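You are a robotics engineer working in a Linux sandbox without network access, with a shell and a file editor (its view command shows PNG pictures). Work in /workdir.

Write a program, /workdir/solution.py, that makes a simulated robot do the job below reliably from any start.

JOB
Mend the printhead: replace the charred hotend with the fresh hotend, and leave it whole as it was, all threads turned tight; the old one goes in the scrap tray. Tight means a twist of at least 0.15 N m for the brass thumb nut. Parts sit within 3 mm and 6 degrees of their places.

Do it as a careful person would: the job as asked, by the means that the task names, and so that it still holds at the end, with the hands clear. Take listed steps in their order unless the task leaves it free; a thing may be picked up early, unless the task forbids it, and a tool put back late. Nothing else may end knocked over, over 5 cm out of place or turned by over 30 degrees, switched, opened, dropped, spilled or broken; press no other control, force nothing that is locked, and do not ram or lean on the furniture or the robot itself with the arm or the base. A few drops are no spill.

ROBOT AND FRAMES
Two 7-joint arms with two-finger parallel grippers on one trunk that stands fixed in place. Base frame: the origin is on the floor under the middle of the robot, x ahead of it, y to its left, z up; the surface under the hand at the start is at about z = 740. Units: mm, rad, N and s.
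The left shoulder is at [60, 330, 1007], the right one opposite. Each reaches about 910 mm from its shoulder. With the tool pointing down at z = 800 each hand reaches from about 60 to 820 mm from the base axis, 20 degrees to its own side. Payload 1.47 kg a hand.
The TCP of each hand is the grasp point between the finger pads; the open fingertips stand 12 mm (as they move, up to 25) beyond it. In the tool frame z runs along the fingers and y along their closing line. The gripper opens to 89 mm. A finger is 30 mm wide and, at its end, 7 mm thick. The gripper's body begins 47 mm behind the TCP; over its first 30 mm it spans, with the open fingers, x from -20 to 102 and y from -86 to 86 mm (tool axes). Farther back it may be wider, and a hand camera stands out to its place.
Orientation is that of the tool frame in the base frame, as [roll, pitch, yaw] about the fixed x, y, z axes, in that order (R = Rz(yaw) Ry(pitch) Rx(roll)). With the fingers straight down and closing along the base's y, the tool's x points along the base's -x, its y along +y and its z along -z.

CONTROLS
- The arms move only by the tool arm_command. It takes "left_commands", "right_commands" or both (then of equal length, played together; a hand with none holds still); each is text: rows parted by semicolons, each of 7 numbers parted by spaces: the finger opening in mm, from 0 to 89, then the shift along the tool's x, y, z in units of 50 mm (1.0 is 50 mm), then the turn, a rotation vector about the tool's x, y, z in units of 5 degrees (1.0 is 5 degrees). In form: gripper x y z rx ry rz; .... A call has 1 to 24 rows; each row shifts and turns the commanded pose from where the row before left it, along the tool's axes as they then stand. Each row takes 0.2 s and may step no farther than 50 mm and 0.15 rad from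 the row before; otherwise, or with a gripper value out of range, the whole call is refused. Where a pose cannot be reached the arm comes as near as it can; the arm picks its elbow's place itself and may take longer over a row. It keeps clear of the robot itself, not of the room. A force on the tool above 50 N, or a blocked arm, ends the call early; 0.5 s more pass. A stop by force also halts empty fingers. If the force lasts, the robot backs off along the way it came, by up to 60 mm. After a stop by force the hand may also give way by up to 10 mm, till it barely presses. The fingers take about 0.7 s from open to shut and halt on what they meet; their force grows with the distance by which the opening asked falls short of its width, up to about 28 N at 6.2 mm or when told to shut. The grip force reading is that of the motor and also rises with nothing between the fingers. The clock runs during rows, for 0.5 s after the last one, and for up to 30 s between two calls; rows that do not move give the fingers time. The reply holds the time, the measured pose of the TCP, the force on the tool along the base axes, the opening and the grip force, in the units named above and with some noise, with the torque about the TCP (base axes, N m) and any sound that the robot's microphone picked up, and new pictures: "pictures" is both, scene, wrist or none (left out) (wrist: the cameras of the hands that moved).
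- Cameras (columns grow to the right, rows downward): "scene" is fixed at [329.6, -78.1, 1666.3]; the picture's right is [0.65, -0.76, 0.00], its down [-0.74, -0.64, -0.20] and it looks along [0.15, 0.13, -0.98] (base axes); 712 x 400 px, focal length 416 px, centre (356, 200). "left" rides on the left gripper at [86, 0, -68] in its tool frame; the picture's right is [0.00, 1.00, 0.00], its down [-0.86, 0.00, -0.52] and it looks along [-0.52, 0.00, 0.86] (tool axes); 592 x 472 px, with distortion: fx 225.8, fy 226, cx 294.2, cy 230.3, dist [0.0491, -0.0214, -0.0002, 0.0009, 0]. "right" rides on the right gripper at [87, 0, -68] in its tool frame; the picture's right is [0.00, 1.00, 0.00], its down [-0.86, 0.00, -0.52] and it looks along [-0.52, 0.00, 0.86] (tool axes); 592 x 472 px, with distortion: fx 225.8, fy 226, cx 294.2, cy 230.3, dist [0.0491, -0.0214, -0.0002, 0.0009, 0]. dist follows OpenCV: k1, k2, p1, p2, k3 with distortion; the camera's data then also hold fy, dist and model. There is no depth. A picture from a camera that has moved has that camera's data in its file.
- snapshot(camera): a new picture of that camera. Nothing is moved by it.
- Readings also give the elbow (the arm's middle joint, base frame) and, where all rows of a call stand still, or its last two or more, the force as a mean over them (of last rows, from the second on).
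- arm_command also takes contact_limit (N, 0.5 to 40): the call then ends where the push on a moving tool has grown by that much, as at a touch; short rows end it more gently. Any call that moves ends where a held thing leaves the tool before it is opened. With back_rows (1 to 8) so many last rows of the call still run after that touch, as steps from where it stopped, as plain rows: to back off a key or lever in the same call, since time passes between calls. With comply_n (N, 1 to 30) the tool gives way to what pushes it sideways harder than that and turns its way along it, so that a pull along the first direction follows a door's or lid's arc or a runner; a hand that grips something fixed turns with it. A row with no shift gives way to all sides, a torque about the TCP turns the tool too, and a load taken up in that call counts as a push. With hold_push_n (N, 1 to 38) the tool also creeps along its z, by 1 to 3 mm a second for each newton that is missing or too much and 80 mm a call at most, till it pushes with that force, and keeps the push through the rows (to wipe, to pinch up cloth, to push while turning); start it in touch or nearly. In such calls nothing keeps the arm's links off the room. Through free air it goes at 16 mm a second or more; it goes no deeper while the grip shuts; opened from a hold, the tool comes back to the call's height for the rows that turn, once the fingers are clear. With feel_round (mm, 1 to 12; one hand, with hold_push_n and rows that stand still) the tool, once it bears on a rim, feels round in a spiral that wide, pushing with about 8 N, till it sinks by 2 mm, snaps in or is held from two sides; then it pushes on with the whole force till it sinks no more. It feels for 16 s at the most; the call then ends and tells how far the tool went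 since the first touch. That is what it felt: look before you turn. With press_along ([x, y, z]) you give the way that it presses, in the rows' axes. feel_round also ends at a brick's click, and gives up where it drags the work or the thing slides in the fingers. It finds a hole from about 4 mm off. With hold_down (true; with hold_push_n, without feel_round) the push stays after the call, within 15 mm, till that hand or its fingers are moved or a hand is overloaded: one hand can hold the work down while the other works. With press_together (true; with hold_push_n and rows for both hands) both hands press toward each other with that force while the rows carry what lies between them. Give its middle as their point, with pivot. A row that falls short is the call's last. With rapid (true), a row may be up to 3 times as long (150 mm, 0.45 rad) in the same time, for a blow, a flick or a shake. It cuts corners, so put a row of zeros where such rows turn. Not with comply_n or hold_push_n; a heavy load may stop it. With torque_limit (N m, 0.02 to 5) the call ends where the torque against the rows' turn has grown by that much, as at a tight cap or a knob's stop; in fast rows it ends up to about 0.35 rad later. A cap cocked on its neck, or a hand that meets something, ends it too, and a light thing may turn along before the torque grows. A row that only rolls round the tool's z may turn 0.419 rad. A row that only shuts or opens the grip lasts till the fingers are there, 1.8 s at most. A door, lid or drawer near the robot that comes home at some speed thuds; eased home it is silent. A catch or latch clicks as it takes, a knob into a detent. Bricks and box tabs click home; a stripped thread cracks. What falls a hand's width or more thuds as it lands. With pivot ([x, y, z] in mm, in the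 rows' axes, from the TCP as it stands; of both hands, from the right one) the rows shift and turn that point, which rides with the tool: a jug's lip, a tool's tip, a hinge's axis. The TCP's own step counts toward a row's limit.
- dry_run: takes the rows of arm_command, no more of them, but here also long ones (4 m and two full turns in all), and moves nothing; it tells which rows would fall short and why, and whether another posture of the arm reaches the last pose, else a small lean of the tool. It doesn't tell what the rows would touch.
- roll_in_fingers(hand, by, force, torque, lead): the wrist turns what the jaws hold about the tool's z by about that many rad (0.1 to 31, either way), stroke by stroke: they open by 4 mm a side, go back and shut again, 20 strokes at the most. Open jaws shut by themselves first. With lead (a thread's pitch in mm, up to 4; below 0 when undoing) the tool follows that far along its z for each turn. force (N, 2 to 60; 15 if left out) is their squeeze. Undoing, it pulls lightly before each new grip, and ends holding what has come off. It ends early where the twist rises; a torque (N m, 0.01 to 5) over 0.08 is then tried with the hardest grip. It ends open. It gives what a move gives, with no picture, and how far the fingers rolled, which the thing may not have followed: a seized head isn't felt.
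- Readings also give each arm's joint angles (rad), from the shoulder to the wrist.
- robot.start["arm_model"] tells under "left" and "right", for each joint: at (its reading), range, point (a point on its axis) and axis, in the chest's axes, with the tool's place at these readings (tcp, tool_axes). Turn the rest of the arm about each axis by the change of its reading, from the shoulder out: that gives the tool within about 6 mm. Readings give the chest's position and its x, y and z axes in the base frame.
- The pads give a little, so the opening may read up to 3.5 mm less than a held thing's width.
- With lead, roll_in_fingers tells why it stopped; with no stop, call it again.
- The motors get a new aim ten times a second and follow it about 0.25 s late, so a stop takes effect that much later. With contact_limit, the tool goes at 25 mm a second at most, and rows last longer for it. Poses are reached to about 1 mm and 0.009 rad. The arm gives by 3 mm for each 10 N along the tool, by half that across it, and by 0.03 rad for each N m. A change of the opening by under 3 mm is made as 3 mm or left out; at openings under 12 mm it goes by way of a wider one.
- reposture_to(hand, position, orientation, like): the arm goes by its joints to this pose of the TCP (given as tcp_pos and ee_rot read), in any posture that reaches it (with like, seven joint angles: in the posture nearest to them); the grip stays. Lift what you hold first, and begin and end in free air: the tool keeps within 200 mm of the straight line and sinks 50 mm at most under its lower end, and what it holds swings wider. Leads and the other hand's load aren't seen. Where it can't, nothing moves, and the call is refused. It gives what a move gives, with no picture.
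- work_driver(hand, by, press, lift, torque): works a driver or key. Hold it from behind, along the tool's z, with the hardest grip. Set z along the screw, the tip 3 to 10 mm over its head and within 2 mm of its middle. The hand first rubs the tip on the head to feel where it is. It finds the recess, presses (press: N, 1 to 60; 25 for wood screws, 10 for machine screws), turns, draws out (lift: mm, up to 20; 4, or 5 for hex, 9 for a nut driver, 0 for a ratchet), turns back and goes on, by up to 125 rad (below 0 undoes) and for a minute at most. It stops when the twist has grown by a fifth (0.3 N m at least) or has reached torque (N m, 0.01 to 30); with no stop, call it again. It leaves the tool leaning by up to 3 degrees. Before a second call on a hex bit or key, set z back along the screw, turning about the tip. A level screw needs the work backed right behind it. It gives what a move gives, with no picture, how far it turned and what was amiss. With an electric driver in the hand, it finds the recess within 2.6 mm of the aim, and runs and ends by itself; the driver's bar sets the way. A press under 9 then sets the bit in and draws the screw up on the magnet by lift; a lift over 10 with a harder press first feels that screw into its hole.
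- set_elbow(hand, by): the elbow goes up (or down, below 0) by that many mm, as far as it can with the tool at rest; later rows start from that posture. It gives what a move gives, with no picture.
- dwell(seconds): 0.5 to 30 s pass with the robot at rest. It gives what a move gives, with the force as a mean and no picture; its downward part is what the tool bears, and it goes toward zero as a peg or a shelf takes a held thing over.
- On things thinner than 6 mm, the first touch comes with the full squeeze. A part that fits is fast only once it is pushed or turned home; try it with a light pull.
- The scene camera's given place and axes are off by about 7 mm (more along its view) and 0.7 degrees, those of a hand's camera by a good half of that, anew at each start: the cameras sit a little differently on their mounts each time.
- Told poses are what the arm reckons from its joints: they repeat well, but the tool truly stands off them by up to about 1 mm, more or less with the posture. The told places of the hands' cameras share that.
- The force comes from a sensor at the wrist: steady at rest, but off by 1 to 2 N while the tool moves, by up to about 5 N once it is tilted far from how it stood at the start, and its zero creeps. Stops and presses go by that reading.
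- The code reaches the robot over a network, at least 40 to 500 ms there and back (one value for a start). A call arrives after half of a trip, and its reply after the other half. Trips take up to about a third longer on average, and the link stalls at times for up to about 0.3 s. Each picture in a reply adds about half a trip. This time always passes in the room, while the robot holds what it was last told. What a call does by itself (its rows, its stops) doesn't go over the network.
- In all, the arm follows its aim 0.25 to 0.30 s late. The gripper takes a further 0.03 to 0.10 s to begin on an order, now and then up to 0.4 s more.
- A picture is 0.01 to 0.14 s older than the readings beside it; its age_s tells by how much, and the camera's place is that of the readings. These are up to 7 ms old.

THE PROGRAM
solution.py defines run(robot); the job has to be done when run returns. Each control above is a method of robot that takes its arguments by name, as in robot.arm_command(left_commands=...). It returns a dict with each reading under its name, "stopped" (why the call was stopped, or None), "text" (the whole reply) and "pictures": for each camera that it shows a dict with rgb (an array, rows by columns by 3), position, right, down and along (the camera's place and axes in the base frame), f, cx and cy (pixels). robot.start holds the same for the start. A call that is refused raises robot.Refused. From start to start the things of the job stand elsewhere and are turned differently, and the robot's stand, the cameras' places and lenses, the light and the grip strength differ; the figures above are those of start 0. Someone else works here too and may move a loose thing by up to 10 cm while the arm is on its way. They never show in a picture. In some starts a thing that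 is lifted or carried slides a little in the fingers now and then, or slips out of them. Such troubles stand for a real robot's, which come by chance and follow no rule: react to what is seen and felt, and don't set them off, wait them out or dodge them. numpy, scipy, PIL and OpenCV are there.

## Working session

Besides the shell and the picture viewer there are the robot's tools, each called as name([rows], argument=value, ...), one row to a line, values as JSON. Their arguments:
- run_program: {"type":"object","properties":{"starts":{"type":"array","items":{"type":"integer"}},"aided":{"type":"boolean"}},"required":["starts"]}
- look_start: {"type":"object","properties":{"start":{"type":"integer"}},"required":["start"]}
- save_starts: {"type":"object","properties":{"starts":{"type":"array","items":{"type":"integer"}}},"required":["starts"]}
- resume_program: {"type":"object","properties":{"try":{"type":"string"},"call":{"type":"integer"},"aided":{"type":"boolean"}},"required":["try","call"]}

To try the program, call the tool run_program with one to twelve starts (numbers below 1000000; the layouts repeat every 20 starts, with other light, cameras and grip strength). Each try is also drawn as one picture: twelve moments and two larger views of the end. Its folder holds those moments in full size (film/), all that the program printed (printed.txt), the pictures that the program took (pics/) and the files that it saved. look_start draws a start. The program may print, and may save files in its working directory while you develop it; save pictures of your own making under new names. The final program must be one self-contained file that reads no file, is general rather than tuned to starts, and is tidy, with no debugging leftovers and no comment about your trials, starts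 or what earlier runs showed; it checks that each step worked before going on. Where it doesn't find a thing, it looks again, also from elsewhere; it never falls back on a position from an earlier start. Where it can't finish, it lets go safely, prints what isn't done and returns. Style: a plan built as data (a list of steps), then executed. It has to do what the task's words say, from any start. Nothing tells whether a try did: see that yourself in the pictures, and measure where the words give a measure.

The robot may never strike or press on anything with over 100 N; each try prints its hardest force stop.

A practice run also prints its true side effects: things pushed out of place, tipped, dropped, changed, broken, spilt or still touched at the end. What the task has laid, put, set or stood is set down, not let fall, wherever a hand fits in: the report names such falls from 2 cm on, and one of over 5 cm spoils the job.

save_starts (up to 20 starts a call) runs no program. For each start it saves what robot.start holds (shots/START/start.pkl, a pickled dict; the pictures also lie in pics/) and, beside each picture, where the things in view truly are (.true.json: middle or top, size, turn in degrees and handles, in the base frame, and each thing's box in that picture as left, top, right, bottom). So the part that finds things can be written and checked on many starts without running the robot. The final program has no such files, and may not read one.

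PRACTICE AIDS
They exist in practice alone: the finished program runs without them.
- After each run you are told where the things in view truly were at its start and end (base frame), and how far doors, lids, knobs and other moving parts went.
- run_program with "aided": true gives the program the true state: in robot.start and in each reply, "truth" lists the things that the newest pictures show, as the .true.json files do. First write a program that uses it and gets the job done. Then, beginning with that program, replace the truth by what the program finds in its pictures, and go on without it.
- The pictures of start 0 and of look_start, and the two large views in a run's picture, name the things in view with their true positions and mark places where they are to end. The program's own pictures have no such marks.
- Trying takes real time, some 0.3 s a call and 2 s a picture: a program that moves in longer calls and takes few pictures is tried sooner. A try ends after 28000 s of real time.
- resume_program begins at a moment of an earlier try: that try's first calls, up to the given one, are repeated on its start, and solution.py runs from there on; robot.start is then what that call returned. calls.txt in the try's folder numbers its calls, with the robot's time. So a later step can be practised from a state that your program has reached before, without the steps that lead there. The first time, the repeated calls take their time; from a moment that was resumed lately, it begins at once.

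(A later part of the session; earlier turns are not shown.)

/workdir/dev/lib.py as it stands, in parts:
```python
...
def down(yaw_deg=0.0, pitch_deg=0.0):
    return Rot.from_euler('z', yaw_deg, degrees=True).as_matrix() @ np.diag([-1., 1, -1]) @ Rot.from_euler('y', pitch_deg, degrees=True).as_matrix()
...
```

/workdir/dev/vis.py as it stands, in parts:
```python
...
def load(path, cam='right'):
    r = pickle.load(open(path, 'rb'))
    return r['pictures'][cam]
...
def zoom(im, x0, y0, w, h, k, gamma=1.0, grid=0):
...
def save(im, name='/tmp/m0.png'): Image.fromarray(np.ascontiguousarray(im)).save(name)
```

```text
  61.8 goyaw -180 [590. 160. 900.] e [0.9 0.4 0.5] [-0.4 -0.3 -0.3] F [-0.3 -0.5  0.3] T 0.01 o 88.8 j7 1.031 left joints allow a turn about the tool's z of: [4.014, -2.094]
1798546486.4024775

start 9: the program ran to its end; ended at 67 s after 52 calls; force stops 0; side effects: none; picture: runs/006_start9/film.png
truly, at the start (base frame, mm): fresh hotend middle [451.0, -47.0, 760.0], turned -156.0 degrees; hotend clamp middle [490.0, 70.0, 783.0], turned -90.0 degrees; brass thumb nut middle [490.0, 97.0, 797.0], turned -90.0 degrees; brass thumb nut middle [490.0, 43.0, 797.0], turned -90.0 degrees; charred hotend middle [466.0, 70.0, 776.0], turned -90.0 degrees; scrap top [490.0, 260.0, 753.0], turned -90.0 degrees; scrap tray middle [490.0, 260.0, 761.0], turned -90.0 degrees; printhead carriage middle [490.0, 70.0, 776.0], turned -90.0 degrees; printhead service board middle [490.0, 70.0, 752.0], turned -90.0 degrees; printhead leaflet middle [755.0, 70.0, 873.0], turned -90.0 degrees
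truly, at the end (base frame, mm): fresh hotend middle [384.0, 88.0, 760.0], turned 0.0 degrees; hotend clamp middle [490.0, 70.0, 783.0], turned -90.0 degrees; brass thumb nut middle [490.0, 97.0, 797.0], turned -90.0 degrees; brass thumb nut middle [490.0, 43.0, 797.0], turned -90.0 degrees; charred hotend middle [466.0, 70.0, 776.0], turned -90.0 degrees; scrap top [490.0, 260.0, 753.0], turned -90.0 degrees; scrap tray middle [490.0, 260.0, 761.0], turned -90.0 degrees; printhead carriage middle [490.0, 70.0, 776.0], turned -90.0 degrees; printhead service board middle [490.0, 70.0, 752.0], turned -90.0 degrees; printhead leaflet middle [755.0, 70.0, 873.0], turned -90.0 degrees
845.] e [ 0.  -0.4 -0.4] [-0.  0.  0.] F [ 0.5  0.  -0.6] T 0.0 o 15.2 j7 -0.682
      truth fresh hotend [([385.0, 88.0, 826.0], 0.0, 1)]
  38.5 go [385.  60. 784.] e [-0.3  0.   0.4] [ 0.  -0.1  0. ] F [-0.2  0.  -0.3] T 0.0 o 15.2 j7 -0.693
  40.1 go [384.6  60.  778. ] e [0. 0. 0.] [0. 0. 0.] F [ 0.  -0.4  0.4] T 0.01 o 15.2 j7 -0.691 stopped in row 5 (right hand): the force on the tool changed by as much as was asked; the commanded pose now lies on the row's line, as far along as t
  41.2 jaw 30 [384.6  60.  778. ] e [ 0.  -0.1  0. ] [0. 0. 0.] F [ 0.07 -0.31  0.22] T 0.01 o 30.0 j7 -0.691
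  42.5 go [384.6  60.  850. ] e [ 0.4 -0.4  0.6] [0.1 0.  0. ] F [-0.3 -0.3 -0.2] T 0.0 o 30.0 j7 -0.691
      truth fresh hotend [([384.0, 88.0, 760.0], 0.0, 0)]
  46.5 go [ 400. -360. 1020.] e [1.2 0.2 0.4] [0. 0. 0.] F [0.4 0.4 0.1] T 0.0 o 30.0 j7 -1.442
  49.6 goyaw 0 [510.  70. 930.] e [0.7 0.9 1.6] [-0. -0.  0.] F [ 0.2 -0.3 -0.2] T 0.0 o 88.8 j7 -2.803 left joints allow a turn about the tool's z of: [0.349, -6.283]
  52.0 goyaw 0 [540.  70. 860.] e [0.4 0.4 0.6] [-0.1  0.1  0.2] F [ 0.1 -0.1  0.1] T 0.0 o 88.8 j7 -2.71 left joints allow a turn about the tool's z of: [0.698, -6.283]
  53.6 goyaw 0 [535.  70. 850.] e [ 0.5 -0.7  0.7] [ 0.1 -0.1 -0.3] F [ 0.5  0.1 -0.2] T 0.0 o 88.8 j7 -2.897 left joints allow a turn about the tool's z of: [0.175, -6.283]
  57.3 goyaw -90 [535.2  70.1 850.6] e [0. 0. 0.] [0. 0. 0.] F [0.  0.1 0.1] T -0.01 o 88.8 j7 -3.061 left hand out of reach, approached as far as the arm can: row 4 (row 4: joint 7 at its end (1 is at the shoulder); short by 0.0 mm and 0.401 rad) left joints allow a turn about the tool's z of: [0.0, -6.283]
  59.3 goyaw -180 [535.3  69.9 850.9] e [0. 0. 0.] [0. 0. 0.] F [ 0.   0.  -0.1] T -0.01 o 88.8 j7 -3.058 left hand out of reach, approached as far as the arm can: row 1 (row 1: joint 7 at its end (1 is at the shoulder); short by 0.0 mm and 0.384 rad) left joints allow a turn about the tool's z of: [0.0, -6.109]
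  60.5 goyaw -270 [535.3  70.1 850.7] e [0. 0. 0.] [0. 0. 0.] F [ 0.1 -0.1  0. ] T -0.01 o 88.8 j7 -3.058 left hand out of reach, approached as far as the arm can: row 1 (row 1: joint 7 at its end (1 is at the shoulder); short by 0.0 mm and 0.401 rad) left joints allow a turn about the tool's z of: [0.0, -6.109]
  66.3 goyaw -180 [490. 260. 900.] e [0.7 1.2 1.3] [0.3 0.3 0.1] F [ 0.5  0.1 -0.2] T -0.01 o 88.8 j7 1.08 left joints allow a turn about the tool's z of: [4.014, -1.92]
1798546465.5994577

start 10: the program ran to its end; ended at 63 s after 52 calls; force stops 0; side effects: none; picture: runs/006_start10/film.png
truly, at the start (base frame, mm): fresh hotend middle [485.0, -173.0, 760.0], turned -99.0 degrees; hotend clamp middle [440.0, 70.0, 783.0], turned -90.0 degrees; brass thumb nut middle [440.0, 97.0, 797.0], turned -90.0 degrees; brass thumb nut middle [440.0, 43.0, 797.0], turned -90.0 degrees; charred hotend middle [416.0, 70.0, 776.0], turned -90.0 degrees; scrap top [440.0, 260.0, 753.0], turned -90.0 degrees; scrap tray middle [440.0, 260.0, 761.0], turned -90.0 degrees; printhead carriage middle [440.0, 70.0, 776.0], turned -90.0 degrees; printhead service board middle [440.0, 70.0, 752.0], turned -90.0 degrees; printhead leaflet middle [705.0, 70.0, 873.0], turned -90.0 degrees
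truly, at the end (base frame, mm): fresh hotend middle [335.0, 88.0, 760.0], turned 0.0 degrees; hotend clamp middle [440.0, 70.0, 783.0], turned -90.0 degrees; brass thumb nut middle [440.0, 97.0, 797.0], turned -90.0 degrees; brass thumb nut middle [440.0, 43.0, 797.0], turned -90.0 degrees; charred hotend middle [416.0, 70.0, 776.0], turned -90.0 degrees; scrap top [440.0, 260.0, 753.0], turned -90.0 degrees; scrap tray middle [440.0, 260.0, 761.0], turned -90.0 degrees; printhead carriage middle [440.0, 70.0, 776.0], turned -90.0 degrees; printhead service board middle [440.0, 70.0, 752.0], turned -90.0 degrees; printhead leaflet middle [705.0, 70.0, 873.0], turned -90.0 degrees
e [-0.2 -1.6 -1.1] [-0.  -0.1 -0.2] F [-0.2 -0.2  0. ] T 0.0 o 15.1 j7 -0.559
      truth fresh hotend [([335.0, 87.0, 827.0], 0.0, 0)]
  37.4 go [335.  60. 784.] e [ 0.4 -0.9 -0.3] [-0.  -0.1 -0.2] F [0.2 0.2 0. ] T 0.01 o 15.1 j7 -0.515
  39.2 go [335.3  59.2 777. ] e [0. 0. 0.] [0. 0. 0.] F [ 0.  -0.3  0.6] T 0.01 o 15.1 j7 -0.51 stopped in row 5 (right hand): the force on the tool changed by as much as was asked; the commanded pose now lies on the row's line, as far along as t
  40.3 jaw 30 [335.3  59.2 777. ] e [0.1 0.  0. ] [0. 0. 0.] F [ 0.04 -0.08  0.36] T 0.0 o 30.0 j7 -0.51
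  41.4 go [335.3  59.2 850. ] e [-0.4 -0.4  0.5] [ 0.1 -0.  -0. ] F [ 0.1 -0.4  0. ] T 0.0 o 30.0 j7 -0.559
      truth fresh hotend [([335.0, 88.0, 760.0], 0.0, 0)]
  44.6 go [ 400. -360. 1020.] e [ 2.3 -0.4 -0.1] [ 0.2 -0.   0.1] F [0.1 0.2 0. ] T 0.0 o 30.0 j7 -1.525
  47.5 goyaw 0 [460.  70. 930.] e [ 0.2  1.8 -0.4] [-0. -0.  0.] F [-0.1  0.1 -0.1] T 0.01 o 88.8 j7 -2.608 left joints allow a turn about the tool's z of: [0.349, -6.283]
  49.8 goyaw 0 [490.  70. 860.] e [ 0.1  0.1 -0.1] [-0.   0.  -0.3] F [ 0.1  0.1 -0.1] T -0.02 o 88.8 j7 -2.306 left joints allow a turn about the tool's z of: [0.698, -6.283]
  51.5 goyaw 0 [485.  70. 850.] e [-0.2 -0.  -0.4] [0.  0.1 0.1] F [ 0.   0.7 -0.1] T 0.01 o 88.8 j7 -2.738 left joints allow a turn about the tool's z of: [0.349, -6.283]
  54.5 goyaw -90 [484.8  70.2 850.3] e [0. 0. 0.] [0. 0. 0.] F [0.2 0.3 0.1] T 0.0 o 88.8 j7 -3.061 left hand out of reach, approached as far as the arm can: row 4 (row 4: joint 7 at its end (1 is at the shoulder); short by 0.0 mm and 0.279 rad) left joints allow a turn about the tool's z of: [0.0, -6.283]
  55.9 goyaw -180 [484.2  70.1 849.3] e [0. 0. 0.] [0. 0. 0.] F [ 0.2  0.4 -0.1] T 0.0 o 88.8 j7 -3.056 left hand out of reach, approached as far as the arm can: row 1 (row 1: joint 7 at its end (1 is at the shoulder); short by 0.0 mm and 0.384 rad) left joints allow a turn about the tool's z of: [0.0, -6.109]
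  57.0 goyaw -270 [484.3  70.2 849.2] e [0. 0. 0.] [0. 0. 0.] F [ 0.2  0.2 -0.2] T 0.0 o 88.8 j7 -3.056 left hand out of reach, approached as far as the arm can: row 1 (row 1: joint 7 at its end (1 is at the shoulder); short by 0.0 mm and 0.401 rad) left joints allow a turn about the tool's z of: [0.0, -6.109]
  62.8 goyaw -180 [442.5 250.9 898. ] e [0. 0. 0.] [0. 0. 0.] F [ 0.1  0.  -0.3] T 0.0 o 88.8 j7 1.025 left joints allow a turn about the tool's z of: [4.014, -2.094]
1798546437.0410671

start 11: the program ran to its end; ended at 63 s after 52 calls; force stops 0; side effects: none; picture: runs/006_start11/film.png
truly, at the start (base frame, mm): fresh hotend middle [400.0, -151.0, 760.0], turned 80.0 degrees; hotend clamp middle [490.0, -30.0, 783.0], turned -90.0 degrees; brass thumb nut middle [490.0, -3.0, 797.0], turned -90.0 degrees; brass thumb nut middle [490.0, -57.0, 797.0], turned -90.0 degrees; charred hotend middle [466.0, -30.0, 776.0], turned -90.0 degrees; scrap top [490.0, 160.0, 753.0], turned -90.0 degrees; scrap tray middle [490.0, 160.0, 761.0], turned -90.0 degrees; printhead carriage middle [490.0, -30.0, 776.0], turned -90.0 degrees; printhead service board middle [490.0, -30.0, 752.0], turned -90.0 degrees; printhead leaflet middle [797.0, 12.0, 873.0], turned -90.0 degrees
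truly, at the end (base frame, mm): fresh hotend middle [386.0, -11.0, 760.0], turned 0.0 degrees; hotend clamp middle [490.0, -30.0, 783.0], turned -90.0 degrees; brass thumb nut middle [490.0, -3.0, 797.0], turned -90.0 degrees; brass thumb nut middle [490.0, -57.0, 797.0], turned -90.0 degrees; charred hotend middle [466.0, -30.0, 776.0], turned -90.0 degrees; scrap top [490.0, 160.0, 753.0], turned -90.0 degrees; scrap tray middle [490.0, 160.0, 761.0], turned -90.0 degrees; printhead carriage middle [490.0, -30.0, 776.0], turned -90.0 degrees; printhead service board middle [490.0, -30.0, 752.0], turned -90.0 degrees; printhead leaflet middle [797.0, 12.0, 873.0], turned -90.0 degrees
40. 845.] e [ 0.4  0.7 -0.5] [ 0.2 -0.   0. ] F [-0.2  0.2 -0.4] T 0.0 o 15.2 j7 -0.927
      truth fresh hotend [([385.0, -10.0, 827.0], 0.0, 1)]
  38.7 go [385. -40. 784.] e [ 1.4  0.1 -0.8] [0.3 0.1 0. ] F [ 0.   0.  -0.2] T 0.0 o 15.2 j7 -1.086
  40.5 go [386.  -39.3 777.2] e [0. 0. 0.] [0. 0. 0.] F [-0.2 -0.2  0.3] T 0.01 o 15.2 j7 -1.1 stopped in row 5 (right hand): the force on the tool changed by as much as was asked; the commanded pose now lies on the row's line, as far along as t
  41.5 jaw 30 [386.  -39.3 777.2] e [0.  0.1 0. ] [0. 0. 0.] F [ 0.02 -0.16  0.07] T 0.01 o 30.0 j7 -1.1
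  42.6 go [386.  -39.3 850. ] e [-0.7  0.1 -0.3] [ 0.1 -0.2  0.1] F [0.2 0.1 0.2] T 0.0 o 30.0 j7 -0.911
      truth fresh hotend [([386.0, -11.0, 760.0], 0.0, 0)]
  45.5 go [ 400. -360. 1020.] e [-1.5  0.3  1.5] [-0.2  0.  -0.3] F [ 0.3  0.1 -0.1] T 0.0 o 30.0 j7 -1.147
  49.0 goyaw 0 [510. -30. 930.] e [0.4 1.3 0.3] [0. 0. 0.] F [ 0.1  0.  -0.3] T 0.01 o 88.8 j7 -2.562 left joints allow a turn about the tool's z of: [0.524, -6.109]
  51.2 goyaw 0 [540. -30. 860.] e [ 0.  -0.2  0. ] [0.1 0.1 0.1] F [ 0.1  0.  -0.3] T 0.01 o 88.8 j7 -2.332 left joints allow a turn about the tool's z of: [0.873, -6.109]
  52.8 goyaw 0 [535. -30. 850.] e [ 0.1 -0.8  0.7] [-0.  0. -0.] F [ 0.4 -0.6  0.2] T 0.0 o 88.8 j7 -2.588 left joints allow a turn about the tool's z of: [0.524, -6.109]
  55.3 goyaw -90 [535.2 -30.  850.1] e [0. 0. 0.] [0. 0. 0.] F [ 0.1  0.4 -0.5] T 0.01 o 88.8 j7 -3.061 left hand out of reach, approached as far as the arm can: row 4 (row 4: joint 7 at its end (1 is at the shoulder); short by 0.0 mm and 0.349 rad) left joints allow a turn about the tool's z of: [0.0, -6.283]
  56.5 goyaw -180 [535.  -29.6 849.3] e [0. 0. 0.] [0. 0. 0.] F [ 0.2  0.2 -0.2] T 0.01 o 88.8 j7 -3.06 left hand out of reach, approached as far as the arm can: row 1 (row 1: joint 7 at its end (1 is at the shoulder); short by 0.0 mm and 0.384 rad) left joints allow a turn about the tool's z of: [0.0, -6.109]
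  57.5 goyaw -270 [535.1 -29.8 849.5] e [0. 0. 0.] [0. 0. 0.] F [ 0.2  0.2 -0.2] T 0.0 o 88.8 j7 -3.06 left hand out of reach, approached as far as the arm can: row 1 (row 1: joint 7 at its end (1 is at the shoulder); short by 0.0 mm and 0.401 rad) left joints allow a turn about the tool's z of: [0.0, -6.109]
  63.2 goyaw -180 [491.7 150.7 897.7] e [0. 0. 0.] [0. 0. 0.] F [-0.1 -0.2 -0.1] T 0.0 o 88.8 j7 1.114 left joints allow a turn about the tool's z of: [4.189, -1.92]
1798546489.345263

start 15: the program ran to its end; ended at 54 s after 41 calls; force stops 0; side effects: none; picture: runs/006_start15/film.png
truly, at the start (base frame, mm): fresh hotend middle [558.0, -160.0, 760.0], turned 22.0 degrees; hotend clamp middle [590.0, 70.0, 783.0], turned -90.0 degrees; brass thumb nut middle [590.0, 97.0, 797.0], turned -90.0 degrees; brass thumb nut middle [590.0, 43.0, 797.0], turned -90.0 degrees; charred hotend middle [566.0, 70.0, 776.0], turned -90.0 degrees; scrap top [590.0, 260.0, 753.0], turned -90.0 degrees; scrap tray middle [590.0, 260.0, 761.0], turned -90.0 degrees; printhead carriage middle [590.0, 70.0, 776.0], turned -90.0 degrees; printhead service board middle [590.0, 70.0, 752.0], turned -90.0 degrees
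truly, at the end (base frame, mm): fresh hotend middle [525.0, -258.0, 760.0], turned 147.0 degrees; hotend clamp middle [590.0, 70.0, 783.0], turned -90.0 degrees; brass thumb nut middle [590.0, 97.0, 797.0], turned -90.0 degrees; brass thumb nut middle [590.0, 43.0, 797.0], turned -90.0 degrees; charred hotend middle [566.0, 70.0, 776.0], turned -90.0 degrees; scrap top [590.0, 260.0, 753.0], turned -90.0 degrees; scrap tray middle [590.0, 260.0, 761.0], turned -90.0 degrees; printhead carriage middle [590.0, 70.0, 776.0], turned -90.0 degrees; printhead service board middle [590.0, 70.0, 752.0], turned -90.0 degrees; printhead leaflet middle [855.0, 70.0, 873.0], turned -90.0 degrees
60.0, 760.0], 22.0, 0)]
  27.8 goyaw -68 [ 568.5 -186.   815. ] e [0.2 1.  0.3] [-0.1  0.   0. ] F [ 0.  -0.4  0. ] T 0.0 o 88.7 j7 -2.143
      truth fresh hotend [([521.0, -253.0, 760.0], 148.0, 156)]
  30.9 goyaw -122 [ 506.2 -276.7  800. ] e [0.  0.2 0.4] [-0.  -0.1 -0. ] F [-0.3  0.1  0.1] T 0.0 o 30.1 j7 -1.506
  32.7 go [ 506.2 -275.7  791.9] e [0. 0. 0.] [0. 0. 0.] F [-0.2  0.   0.2] T 0.0 o 30.1 j7 -1.513 stopped in row 4 (right hand): the force on the tool changed by as much as was asked; the commanded pose now lies on the row's line, as far along as t
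  33.9 go [ 506.2 -275.7  850. ] e [-0.1 -0.6  0.1] [ 0.  -0.2  0.1] F [ 0.5  0.  -0.6] T 0.0 o 30.1 j7 -1.436
      truth fresh hotend [([525.0, -258.0, 760.0], 147.0, 172)]
  36.0 go [ 400. -360. 1020.] e [ 0.8 -0.6 -0.2] [-0.  -0.3  0.1] F [0.8 0.2 0.5] T 0.01 o 30.1 j7 -1.618
  38.6 goyaw 0 [610.  70. 930.] e [ 0.2 -0.7  1.2] [ 0.1 -0.  -0. ] F [0.6 0.3 0.7] T 0.01 o 88.7 j7 -2.793 left joints allow a turn about the tool's z of: [0.349, -6.283]
  41.1 goyaw 0 [640.  70. 860.] e [-0.9  0.3  0.2] [ 0.1 -0.1  0.1] F [-0.1  0.4  0.4] T -0.03 o 88.7 j7 -2.688 left joints allow a turn about the tool's z of: [0.873, -6.283]
  42.9 goyaw 0 [635.  70. 850.] e [-0.9 -0.3 -0.3] [0.2 0.1 0.1] F [-0.4 -0.1  0. ] T -0.01 o 88.7 j7 -2.819 left joints allow a turn about the tool's z of: [0.349, -6.283]
  45.6 goyaw -90 [634.1  70.6 849.6] e [0. 0. 0.] [0. 0. 0.] F [ 0.  -0.1  0.1] T 0.01 o 88.7 j7 -3.06 left hand out of reach, approached as far as the arm can: row 3 (row 3: joint 7 at its end (1 is at the shoulder); short by 0.0 mm and 0.244 rad) left joints allow a turn about the tool's z of: [0.0, -6.109]
  46.9 goyaw -180 [634.2  70.4 849.7] e [0. 0. 0.] [0. 0. 0.] F [-0.1 -0.1  0. ] T 0.01 o 88.7 j7 -3.06 left hand out of reach, approached as far as the arm can: row 1 (row 1: joint 7 at its end (1 is at the shoulder); short by 0.0 mm and 0.401 rad) left joints allow a turn about the tool's z of: [0.0, -6.109]
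  48.2 goyaw -270 [634.2  70.4 849.7] e [0. 0. 0.] [0. 0. 0.] F [ 0.1 -0.1  0. ] T 0.01 o 88.7 j7 -3.06 left hand out of reach, approached as far as the arm can: row 1 (row 1: joint 7 at its end (1 is at the shoulder); short by 0.0 mm and 0.401 rad) left joints allow a turn about the tool's z of: [0.0, -6.109]
  53.8 goyaw -180 [590. 260. 900.] e [-0.5  0.3  0.1] [-0.5  0.  -0.1] F [ 0.2 -0.2  0.1] T 0.0 o 88.7 j7 0.902 left joints allow a turn about the tool's z of: [3.84, -2.094]
1798546470.1629946

start 16: the program ran to its end; ended at 63 s after 52 calls; force stops 0; side effects: none; picture: runs/006_start16/film.png
truly, at the start (base frame, mm): fresh hotend middle [589.0, -303.0, 760.0], turned -78.0 degrees; hotend clamp middle [590.0, -80.0, 783.0], turned -90.0 degrees; brass thumb nut middle [590.0, -53.0, 797.0], turned -90.0 degrees; brass thumb nut middle [590.0, -107.0, 797.0], turned -90.0 degrees; charred hotend middle [566.0, -80.0, 776.0], turned -90.0 degrees; scrap top [590.0, 110.0, 753.0], turned -90.0 degrees; scrap tray middle [590.0, 110.0, 761.0], turned -90.0 degrees; printhead carriage middle [590.0, -80.0, 776.0], turned -90.0 degrees; printhead service board middle [590.0, -80.0, 752.0], turned -90.0 degrees
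truly, at the end (base frame, mm): fresh hotend middle [485.0, -61.0, 760.0], turned 0.0 degrees; hotend clamp middle [590.0, -80.0, 783.0], turned -90.0 degrees; brass thumb nut middle [590.0, -53.0, 797.0], turned -90.0 degrees; brass thumb nut middle [590.0, -107.0, 797.0], turned -90.0 degrees; charred hotend middle [566.0, -80.0, 776.0], turned -90.0 degrees; scrap top [590.0, 110.0, 753.0], turned -90.0 degrees; scrap tray middle [590.0, 110.0, 761.0], turned -90.0 degrees; printhead carriage middle [590.0, -80.0, 776.0], turned -90.0 degrees; printhead service board middle [590.0, -80.0, 752.0], turned -90.0 degrees; printhead leaflet middle [855.0, -80.0, 873.0], turned -90.0 degrees
0.9 -0.9 -2. ] [-0.   0.1  0.2] F [ 0.1  0.2 -0.2] T 0.0 o 15.1 j7 -1.119
      truth fresh hotend [([486.0, -62.0, 826.0], 0.0, 0)]
  38.9 go [485. -90. 784.] e [ 0.6 -0.4 -1. ] [-0.   0.1  0.2] F [-0.1 -0.4 -0.3] T 0.0 o 15.1 j7 -1.147
  40.5 go [484.9 -89.8 777.3] e [0. 0. 0.] [0. 0. 0.] F [0.  0.2 0.3] T 0.01 o 15.1 j7 -1.148 stopped in row 5 (right hand): the force on the tool changed by as much as was asked; the commanded pose now lies on the row's line, as far along as t
  41.5 jaw 30 [484.9 -89.8 777.3] e [ 0.  -0.1 -0.1] [0. 0. 0.] F [-0.09 -0.02  0.2 ] T 0.01 o 29.9 j7 -1.148
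  42.7 go [484.9 -89.8 850. ] e [-0.3 -0.8  0.6] [ 0.  -0.1 -0. ] F [ 0.  -0.1  0. ] T 0.0 o 29.9 j7 -1.107
      truth fresh hotend [([485.0, -61.0, 760.0], 0.0, 0)]
  45.2 go [ 400. -360. 1020.] e [-1.8  0.5 -0.2] [ 0.1 -0.1 -0.1] F [0.1 0.2 0.1] T 0.0 o 29.9 j7 -1.442
  49.0 goyaw 0 [610. -80. 930.] e [-0.4  0.1  1. ] [0. 0. 0.] F [-0.4 -0.2  0.3] T 0.0 o 88.7 j7 -2.618 left joints allow a turn about the tool's z of: [0.524, -5.76]
  51.1 goyaw 0 [640. -80. 860.] e [-0.  -1.1 -0.6] [ 0.2  0.2 -0. ] F [-0.7  1.   0.1] T -0.04 o 88.7 j7 -2.576 left joints allow a turn about the tool's z of: [0.873, -5.934]
  52.6 goyaw 0 [635. -80. 850.] e [ 0.  -0.4 -0.6] [0.  0.1 0. ] F [0.2 0.  0.5] T 0.01 o 88.7 j7 -2.634 left joints allow a turn about the tool's z of: [0.524, -5.76]
  55.3 goyaw -90 [634.9 -80.2 849.5] e [0. 0. 0.] [0. 0. 0.] F [-0.1  0.2  0.5] T 0.0 o 88.7 j7 -3.063 left hand out of reach, approached as far as the arm can: row 3 (row 3: joint 7 at its end (1 is at the shoulder); short by 0.0 mm and 0.314 rad) left joints allow a turn about the tool's z of: [0.0, -6.109]
  56.3 goyaw -180 [634.1 -79.8 849.7] e [0. 0. 0.] [0. 0. 0.] F [0.2 0.5 0.1] T 0.0 o 88.7 j7 -3.065 left hand out of reach, approached as far as the arm can: row 1 (row 1: joint 7 at its end (1 is at the shoulder); short by 1.0 mm and 0.384 rad) left joints allow a turn about the tool's z of: [0.0, -6.109]
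  57.3 goyaw -270 [634.2 -79.7 849.7] e [0. 0. 0.] [0. 0. 0.] F [0.1 0.5 0.4] T 0.01 o 88.7 j7 -3.065 left hand out of reach, approached as far as the arm can: row 1 (row 1: joint 7 at its end (1 is at the shoulder); short by 1.0 mm and 0.384 rad) left joints allow a turn about the tool's z of: [0.0, -6.109]
  62.5 goyaw -180 [590. 110. 900.] e [ 0.2  0.3 -0.6] [-0.2 -0.3 -0.3] F [-0.5  0.2  0.6] T 0.0 o 88.7 j7 1.086 left joints allow a turn about the tool's z of: [4.014, -1.92]
1798546463.2687929

start 17: the program ran to its end; ended at 70 s after 52 calls; force stops 0; side effects: none; picture: runs/006_start17/film.png
truly, at the start (base frame, mm): fresh hotend middle [438.0, -207.0, 760.0], turned -166.0 degrees; hotend clamp middle [540.0, -80.0, 783.0], turned -90.0 degrees; brass thumb nut middle [540.0, -53.0, 797.0], turned -90.0 degrees; brass thumb nut middle [540.0, -107.0, 797.0], turned -90.0 degrees; charred hotend middle [516.0, -80.0, 776.0], turned -90.0 degrees; scrap top [540.0, 110.0, 753.0], turned -90.0 degrees; scrap tray middle [540.0, 110.0, 761.0], turned -90.0 degrees; printhead carriage middle [540.0, -80.0, 776.0], turned -90.0 degrees; printhead service board middle [540.0, -80.0, 752.0], turned -90.0 degrees; printhead leaflet middle [805.0, -80.0, 873.0], turned -90.0 degrees
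truly, at the end (base frame, mm): fresh hotend middle [436.0, -63.0, 760.0], turned 0.0 degrees; hotend clamp middle [540.0, -80.0, 783.0], turned -90.0 degrees; brass thumb nut middle [540.0, -53.0, 797.0], turned -90.0 degrees; brass thumb nut middle [540.0, -107.0, 797.0], turned -90.0 degrees; charred hotend middle [516.0, -80.0, 776.0], turned -90.0 degrees; scrap top [540.0, 110.0, 753.0], turned -90.0 degrees; scrap tray middle [540.0, 110.0, 761.0], turned -90.0 degrees; printhead carriage middle [540.0, -80.0, 776.0], turned -90.0 degrees; printhead service board middle [540.0, -80.0, 752.0], turned -90.0 degrees; printhead leaflet middle [805.0, -80.0, 873.0], turned -90.0 degrees
5.] e [ 0.4 -1.   0.4] [ 0. -0.  0.] F [-0.1 -0.5 -0.4] T -0.01 o 15.1 j7 -1.08
      truth fresh hotend [([435.0, -63.0, 826.0], 0.0, 3)]
  44.6 go [435. -90. 784.] e [ 0.9 -0.4 -0.5] [-0.   0.1  0. ] F [-0.1 -0.1 -0.1] T 0.01 o 15.1 j7 -1.213
  46.2 go [435.5 -90.4 780.2] e [0. 0. 0.] [0. 0. 0.] F [-0.2  0.   0.2] T 0.02 o 15.1 j7 -1.22 stopped in row 4 (right hand): the force on the tool changed by as much as was asked; the commanded pose now lies on the row's line, as far along as t
  47.5 jaw 30 [435.5 -90.4 780.2] e [0.1 0.  0. ] [0. 0. 0.] F [-0.03 -0.05  0.01] T 0.0 o 29.9 j7 -1.22
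  48.7 go [435.5 -90.4 850. ] e [-0.9 -0.4  0.1] [ 0.1 -0.1  0.1] F [ 0.1 -0.4 -0.1] T 0.0 o 29.9 j7 -1.073
      truth fresh hotend [([436.0, -63.0, 760.0], 0.0, 0)]
  51.4 go [ 400. -360. 1020.] e [-1.1 -0.3 -0.8] [ 0.2 -0.1 -0. ] F [ 0.2 -0.3 -0.3] T 0.01 o 29.9 j7 -1.244
  54.4 goyaw 0 [560. -80. 930.] e [ 0.7 -0.4  1.8] [0.1 0.  0.1] F [-0.1 -0.2  0.7] T 0.01 o 88.7 j7 -2.452 left joints allow a turn about the tool's z of: [0.698, -5.934]
  56.8 goyaw 0 [590. -80. 860.] e [0.2 1.2 0.7] [0.  0.1 0.2] F [ 0.  -0.4  0.1] T 0.02 o 88.7 j7 -2.262 left joints allow a turn about the tool's z of: [1.047, -5.934]
  58.7 goyaw 0 [585. -80. 850.] e [1.  0.6 1.7] [ 0.1 -0.2  0.1] F [0.1 0.3 0. ] T 0.01 o 88.7 j7 -2.475 left joints allow a turn about the tool's z of: [0.698, -5.934]
  61.1 goyaw -90 [585.8 -78.6 851.1] e [0. 0. 0.] [0. 0. 0.] F [-0.5 -0.2 -0.2] T 0.01 o 88.7 j7 -3.063 left hand out of reach, approached as far as the arm can: row 3 (row 3: joint 7 at its end (1 is at the shoulder); short by 0.0 mm and 0.105 rad) left joints allow a turn about the tool's z of: [0.0, -6.109]
  62.4 goyaw -180 [585.  -79.4 850.6] e [0. 0. 0.] [0. 0. 0.] F [-0.1 -0.1  0. ] T 0.0 o 88.7 j7 -3.06 left hand out of reach, approached as far as the arm can: row 1 (row 1: joint 7 at its end (1 is at the shoulder); short by 0.0 mm and 0.401 rad) left joints allow a turn about the tool's z of: [0.0, -6.109]
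  63.7 goyaw -270 [585.  -79.4 850.6] e [0. 0. 0.] [0. 0. 0.] F [0. 0. 0.] T 0.0 o 88.7 j7 -3.06 left hand out of reach, approached as far as the arm can: row 1 (row 1: joint 7 at its end (1 is at the shoulder); short by 0.0 mm and 0.401 rad) left joints allow a turn about the tool's z of: [0.0, -6.109]
  69.4 goyaw -180 [540. 110. 900.] e [0.2 0.2 1. ] [-0.2  0.1  0.3] F [0.1 0.2 0.1] T 0.0 o 88.7 j7 1.147 left joints allow a turn about the tool's z of: [4.189, -2.443]
1798546442.0666285
```

```bash
cd /workdir
cat > /tmp/t.py <<'EOF'
import sys; sys.path.insert(0,'/workdir/dev')
from vis import *
rows=[]
for s in [3,5,7,17]:
    L=lambda n: load(f'runs/006_start{s}/{n}.pkl')['rgb']
    r=[zoom(L('fresh1'),170,0,250,250,1.6),zoom(L('fresh2'),200,110,200,200,2),zoom(L('fresh3'),200,110,200,200,2)]
    try: r.append(zoom(L('held2'),200,130,200,200,2))
    except Exception: r.append(zoom(L('right_v4'),200,130,200,200,2))
    rows.append(np.hstack(r))
save(np.vstack(rows))
EOF
python3 /tmp/t.py
```

```text
(no output)
```

View /tmp/m0.png

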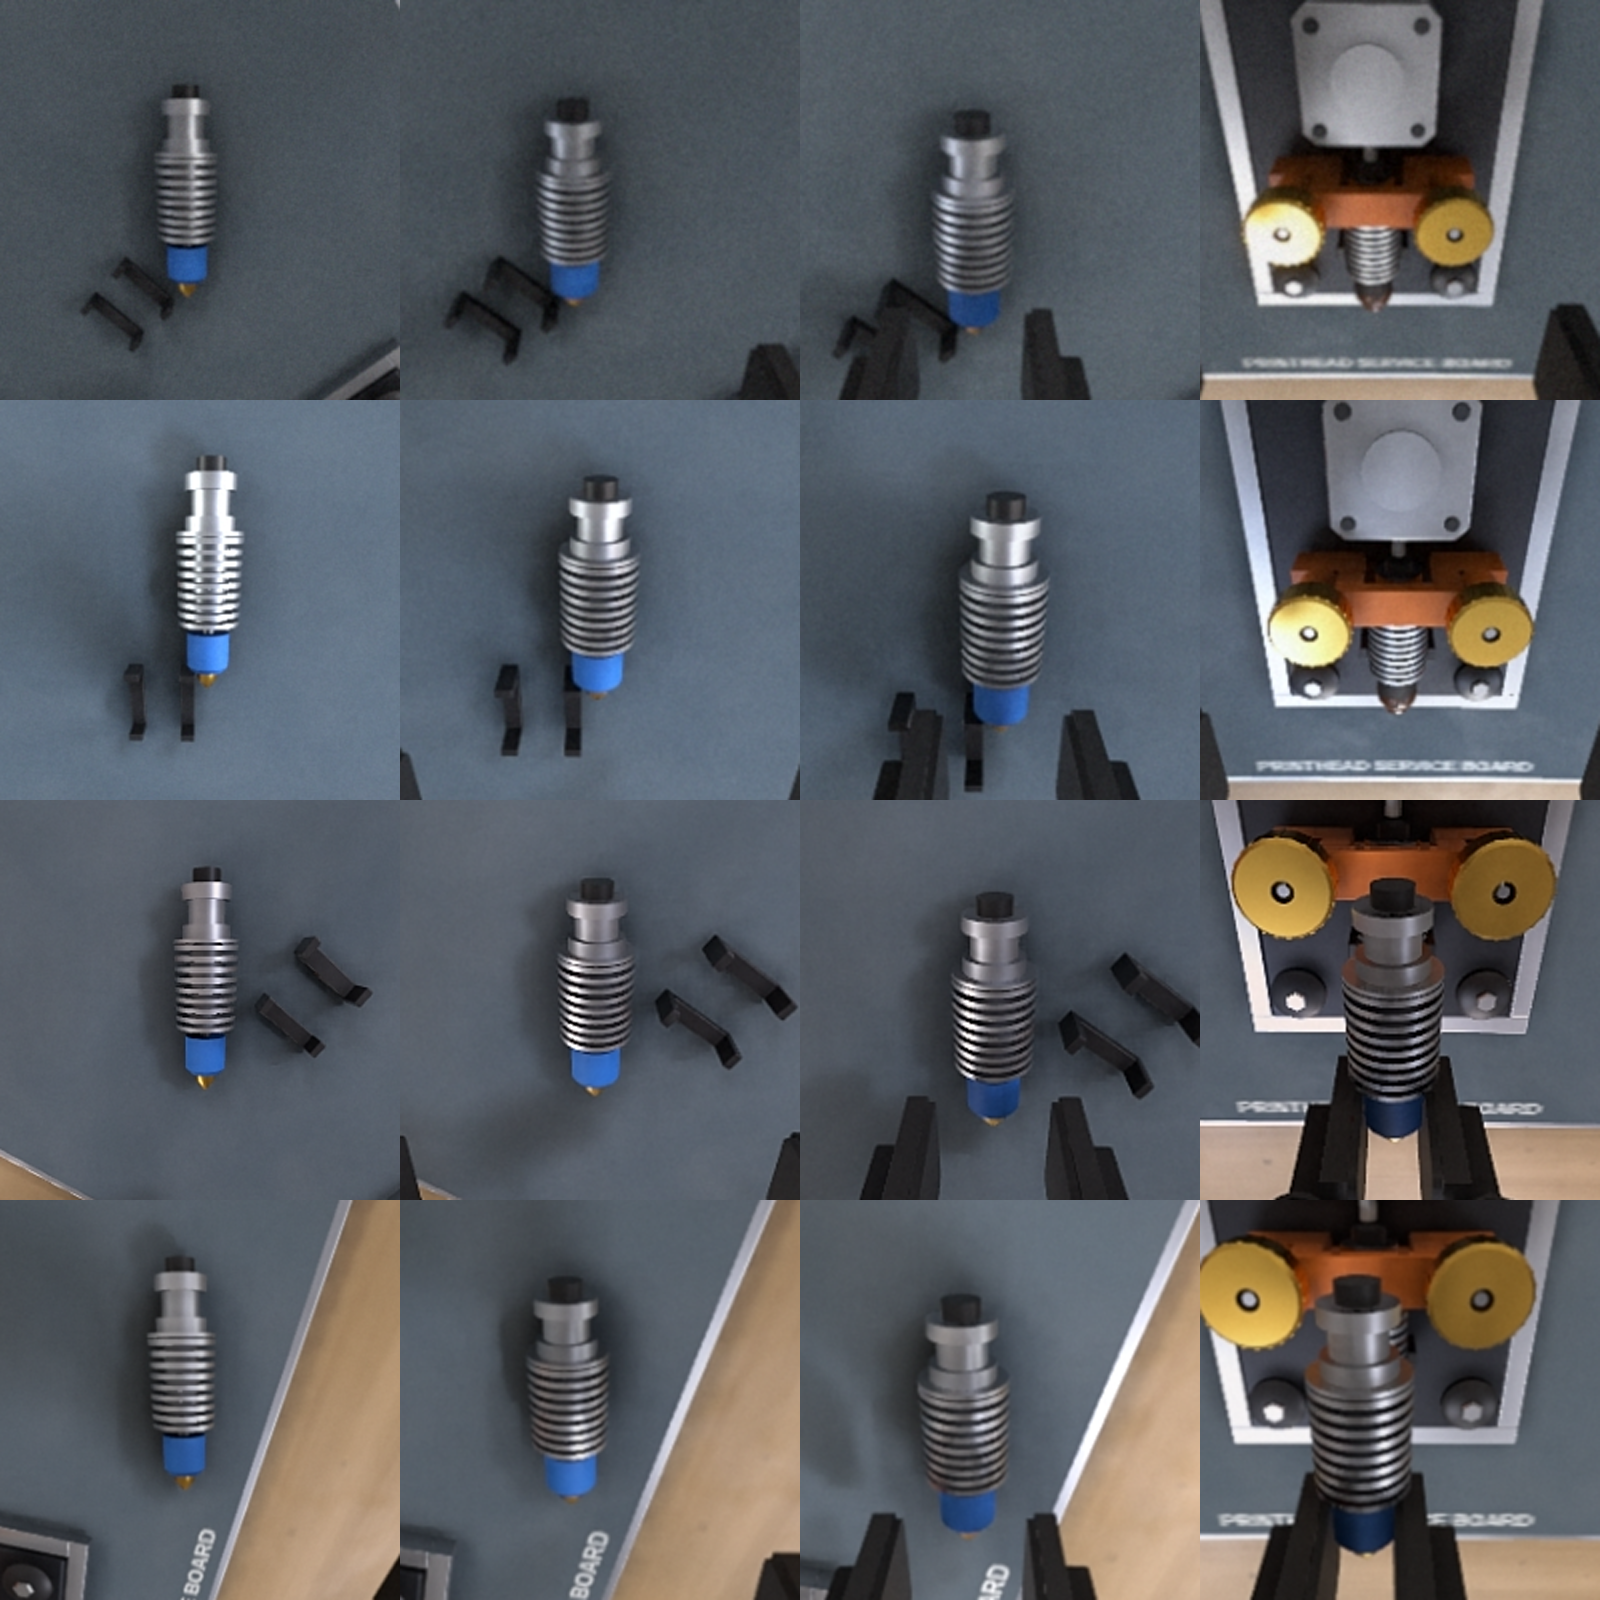

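```bash
cd /workdir; mkdir -p dev/parts; cat > dev/parts/p1_view.py <<'EOF'
# ---------------------------------------------------------------------------
# Camera geometry
# ---------------------------------------------------------------------------

def turn_z(angle):
    return Rot.from_euler("z", angle).as_matrix()


def wrap(angle, period=2 * np.pi):
    return (angle + period / 2) % period - period / 2


def at_height(point, z):
    return np.array([point[0], point[1], z], float)


class Frame:
    """An upright frame: an origin and a turn about the vertical."""

    def __init__(self, origin, yaw=0.0):
        self.origin, self.yaw = np.array(origin, float), float(yaw)

    def place(self, local):
        return np.asarray(local, float) @ turn_z(self.yaw).T + self.origin

    def local(self, point):
        return (np.asarray(point, float) - self.origin) @ turn_z(self.yaw)


class View:
    """One picture with its camera; `mount` corrects the camera's told place (shift, rotation vector)."""

    def __init__(self, picture, mount=None):
        self.picture = picture
        self.rgb = np.asarray(picture["rgb"], np.float32)[..., :3]
        self.focal = np.array([picture["f"], picture.get("fy", picture["f"])], float)
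        self.centre = np.array([picture["cx"], picture["cy"]], float)
        self.dist = np.array(picture.get("dist", np.zeros(5)), float)
        self.set_mount(np.zeros(6) if mount is None else mount)

    def set_mount(self, mount):
        told = np.array([self.picture[k] for k in ("right", "down", "along")], float).T
        self.position = np.array(self.picture["position"], float) + told @ mount[:3]
        self.axes = told @ Rot.from_rotvec(mount[3:]).as_matrix()

    def project(self, points):
        q = (np.asarray(points, float) - self.position) @ self.axes
        depth = np.maximum(q[..., 2], 1e-3)
        x, y = q[..., 0] / depth, q[..., 1] / depth
        k1, k2, p1, p2, k3 = self.dist
        r2 = np.minimum(x * x + y * y, 3.0)
        gain = 1 + k1 * r2 + k2 * r2 ** 2 + k3 * r2 ** 3
        u = x * gain + 2 * p1 * x * y + p2 * (r2 + 2 * x * x)
        v = y * gain + p1 * (r2 + 2 * y * y) + 2 * p2 * x * y
        return np.stack([u, v], -1) * self.focal + self.centre

    def shows(self, points, margin=3):
        uv = self.project(points)
        size = np.array(self.rgb.shape[1::-1])
        return np.all((uv > margin) & (uv < size - 1 - margin), axis=-1)

    def on_level(self, point, z):
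        """Where the line of sight through `point` meets the height z."""
        ray = np.asarray(point, float) - self.position
        return self.position + ray * (z - self.position[2]) / ray[2]

    def sample(self, points, image=None):
        uv = self.project(points).astype(np.float32)
        grid = uv if uv.ndim == 3 else uv[None]
        values = cv2.remap(self.rgb if image is None else image, grid[..., 0], grid[..., 1], cv2.INTER_CUBIC)
        return values if uv.ndim == 3 else values[0]


class Patch:
    """A level piece of a view as if seen from straight above; rows run along x, columns along y."""

    def __init__(self, view, middle, half, cell, yaw=0.0):
        self.frame, self.cell = Frame(middle, yaw), cell
        self.half = np.round(np.broadcast_to(half, 2) / cell).astype(int)
        x, y = np.meshgrid(*[np.arange(-n, n + 1) * cell for n in self.half], indexing="ij")
        self.points = self.frame.place(np.stack([x, y, 0 * x], -1))
        self.rgb = np.clip(view.sample(self.points), 0, 255)
        self.seen = view.shows(self.points)

    def point(self, row, column):
        x, y = (np.array([row, column]) - self.half) * self.cell
        return self.frame.place([x, y, 0.0])

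    def index(self, points):
        return self.frame.local(points)[..., :2] / self.cell + self.half


def peak(score):
    """Sub-cell place and value of a map's highest point."""
    index = np.unravel_index(np.argmax(score), score.shape)
    place = np.array(index, float)
    for axis in (0, 1):
        if 0 < index[axis] < score.shape[axis] - 1:
            step = np.eye(2, dtype=int)[axis]
            low, mid, high = (score[tuple(index + k * step)] for k in (-1, 0, 1))
            place[axis] += 0.5 * (low - high) / min(low - 2 * mid + high, -1e-9)
    return place, float(score[index])


def spot_scores(image, cell, radius, rim):
    """How well each cell looks like the middle of a dark disc on a brighter ground (-1 to 1)."""
    n = int(round((radius + rim) / cell))
    r = np.hypot(*np.mgrid[-n:n + 1, -n:n + 1]) * cell
    inside = (r <= radius + rim).astype(np.float32)
    model = np.clip((r - radius) / max(0.7, cell) + 0.5, 0, 1).astype(np.float32)
    model = (model - (model * inside).sum() / inside.sum()) * inside
    image = (image - image.mean()).astype(np.float32)
    total, squares = cv2.filter2D(image, -1, inside), cv2.filter2D(image * image, -1, inside)
    spread = np.maximum(squares - total * total / inside.sum(), 0) + 16.0 * inside.sum()
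    return cv2.filter2D(image, -1, model) / np.sqrt(spread * (model * model).sum())


def find_spot(view, guess, radius, rim, search, channel):
    """The dark disc nearest to `guess`, on its level: (place, score)."""
    patch = Patch(view, guess, search + radius + rim, 0.2)
    score = spot_scores(channel(patch.rgb), patch.cell, radius, rim)
    score[np.linalg.norm(patch.points - guess, axis=-1) > search] = -1
    index, value = peak(score)
    return patch.point(*index), value if patch.seen.all() else 0.0


def grey(rgb):
    return rgb.mean(-1)


def warmth(rgb):
    return rgb[..., 0] - rgb[..., 2]


def hsv(rgb):
    h, s, v = cv2.split(cv2.cvtColor(np.ascontiguousarray(rgb / 255.0, np.float32), cv2.COLOR_RGB2HSV))
    return h, s, v
EOF
cat > dev/env.py <<'EOF'
import sys, glob, pickle, json, time, numpy as np, cv2
from scipy.spatial.transform import Rotation as Rot
from scipy.optimize import least_squares, minimize
from scipy import ndimage
from PIL import Image
sys.path.insert(0, '/workdir/dev')
from vis import zoom, save
for _f in sorted(glob.glob('/workdir/dev/parts/p[012]*.py')): exec(open(_f).read())
np.set_printoptions(precision=2, suppress=True, linewidth=180)
S12 = [1, 3, 5, 6, 7, 8, 9, 10, 11, 15, 16, 17]
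def rep(s, n, run='006'): return pickle.load(open(f'/workdir/runs/{run}_start{s}/{n}.pkl', 'rb'))
def pic(s, n, run='006'): return list(rep(s, n, run)['pictures'].values())[0]
def car(s): return pickle.load(open(f'/workdir/runs/006_start{s}/c.pkl', 'rb'))
EOF
cat > /tmp/t.py <<'EOF'
exec(open('/workdir/dev/env.py').read())
M=np.array([[27,-15.5,785.5],[27,15.5,785.5],[58,-15.5,785.5],[58,15.5,785.5],[0,-27,804],[0,27,804],[-53,-35.5,772],[-53,35.5,772]])
par=[(2.2,1.3,grey)]*4+[(2.7,2.5,warmth)]*2+[(4,2,lambda x:-grey(x))]*2
out=[];mounts={}
for s in S12:
    c=car(s); V=[View(pic(s,f'right_v{k}')) for k in range(6)]
    m=np.zeros(6); P=M+c
    for it,search in enumerate([7,2]):
        obs=[]
        for v in V:
            v.set_mount(m)
            for j,p in enumerate(P):
                q,sc=find_spot(v,p,par[j][0],par[j][1],search,par[j][2])
                if sc>.7: obs.append((v,j,v.project(q),sc))
        def res(x):
            for v in V: v.set_mount(x[:6])
            Q=x[6:].reshape(-1,3)
            return np.r_[np.concatenate([(v.project(Q[j])-uv)*(1 if j<6 else .3) for v,j,uv,_ in obs]),x[:3]/4*.2,x[3:6]/.007*.2,(Q-M-c).ravel()*.001]
        r=least_squares(res,np.r_[m,P.ravel()],loss='soft_l1',f_scale=.3); m=r.x[:6]; P=r.x[6:].reshape(-1,3)
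    nut=P[4:6].mean(0)
    print(s,len(obs),'rms',np.sqrt(np.mean(r.fun[:2*len(obs)]**2)).round(2),'m',m[:3],np.degrees(m[3:]),'nutmid',nut-c,'sep',np.linalg.norm(P[4]-P[5]).round(2),'minscore',min(o[3] for o in obs if o[1]<4).__round__(2),sum(o[1]<4 for o in obs))
    out.append(P-nut+[0,0,804]); mounts[s]=m
print(np.mean(out,0)); print(np.std(out,0))
EOF
python3 /tmp/t.py
```

```text
1 45 rms 0.08 m [ 3.21  1.58 -6.26] [ 0.13 -0.08 -0.09] nutmid [ -1.15  -0.59 802.85] sep 54.29 minscore 0.87 24
3 44 rms 0.17 m [ 5.44 -4.18 -5.24] [-0.16  0.08 -0.08] nutmid [  0.89  -0.57 803.22] sep 54.29 minscore 0.86 24
5 43 rms 0.12 m [-4.12 -3.69  2.32] [-0.39  0.2   0.1 ] nutmid [  1.57  -0.5  803.6 ] sep 54.13 minscore 0.89 24
6 43 rms 0.13 m [ 2.58 -0.11  8.25] [-0.03 -0.34 -0.25] nutmid [  1.29   0.7  805.7 ] sep 52.93 minscore 0.87 24
7 44 rms 0.19 m [-1.65 -2.74 -0.92] [-0.49  0.14 -0.66] nutmid [ -0.66  -1.06 802.58] sep 54.64 minscore 0.83 24
8 45 rms 0.28 m [ 0.27 -5.58  3.74] [-0.23  0.3   0.33] nutmid [ -0.28   1.17 801.16] sep 54.33 minscore 0.79 24
9 45 rms 0.14 m [ 2.49 -1.08  6.94] [-0.48  0.18 -0.29] nutmid [ -1.42  -1.18 802.9 ] sep 54.33 minscore 0.77 24
10 45 rms 0.14 m [ 3.15 -0.81 -2.03] [-0.41  0.08  0.36] nutmid [  0.17  -1.09 803.47] sep 54.01 minscore 0.79 24
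11 45 rms 0.15 m [-2.4   0.67 -3.92] [ 0.49  0.51 -0.05] nutmid [ -1.2   -1.47 802.27] sep 54.12 minscore 0.88 24
15 45 rms 0.17 m [3.45 4.89 0.29] [ 0.   -0.09 -0.03] nutmid [  0.06   1.41 803.91] sep 54.13 minscore 0.83 24
16 44 rms 0.13 m [-1.89  2.8   3.56] [-0.14  0.46 -0.1 ] nutmid [ -0.73  -1.8  802.73] sep 53.83 minscore 0.76 24
17 45 rms 0.16 m [ 5.29 -3.09  5.79] [ 0.1   0.35 -0.26] nutmid [ -0.95  -0.36 803.51] sep 53.86 minscore 0.8 24
[[ 27.69 -15.44 786.12]
 [ 27.62  15.62 786.15]
 [ 58.72 -15.44 786.09]
 [ 58.74  15.6  786.15]
 [  0.05 -27.04 804.02]
 [ -0.05  27.04 803.98]
 [-52.15 -35.12 770.72]
 [-52.34  34.99 770.54]]
[[0.25 0.15 0.18]
 [0.24 0.18 0.2 ]
 [0.47 0.26 0.21]
 [0.47 0.29 0.23]
 [0.13 0.2  0.1 ]
 [0.13 0.2  0.1 ]
 [0.37 0.38 0.46]
 [0.34 0.33 0.37]]
```

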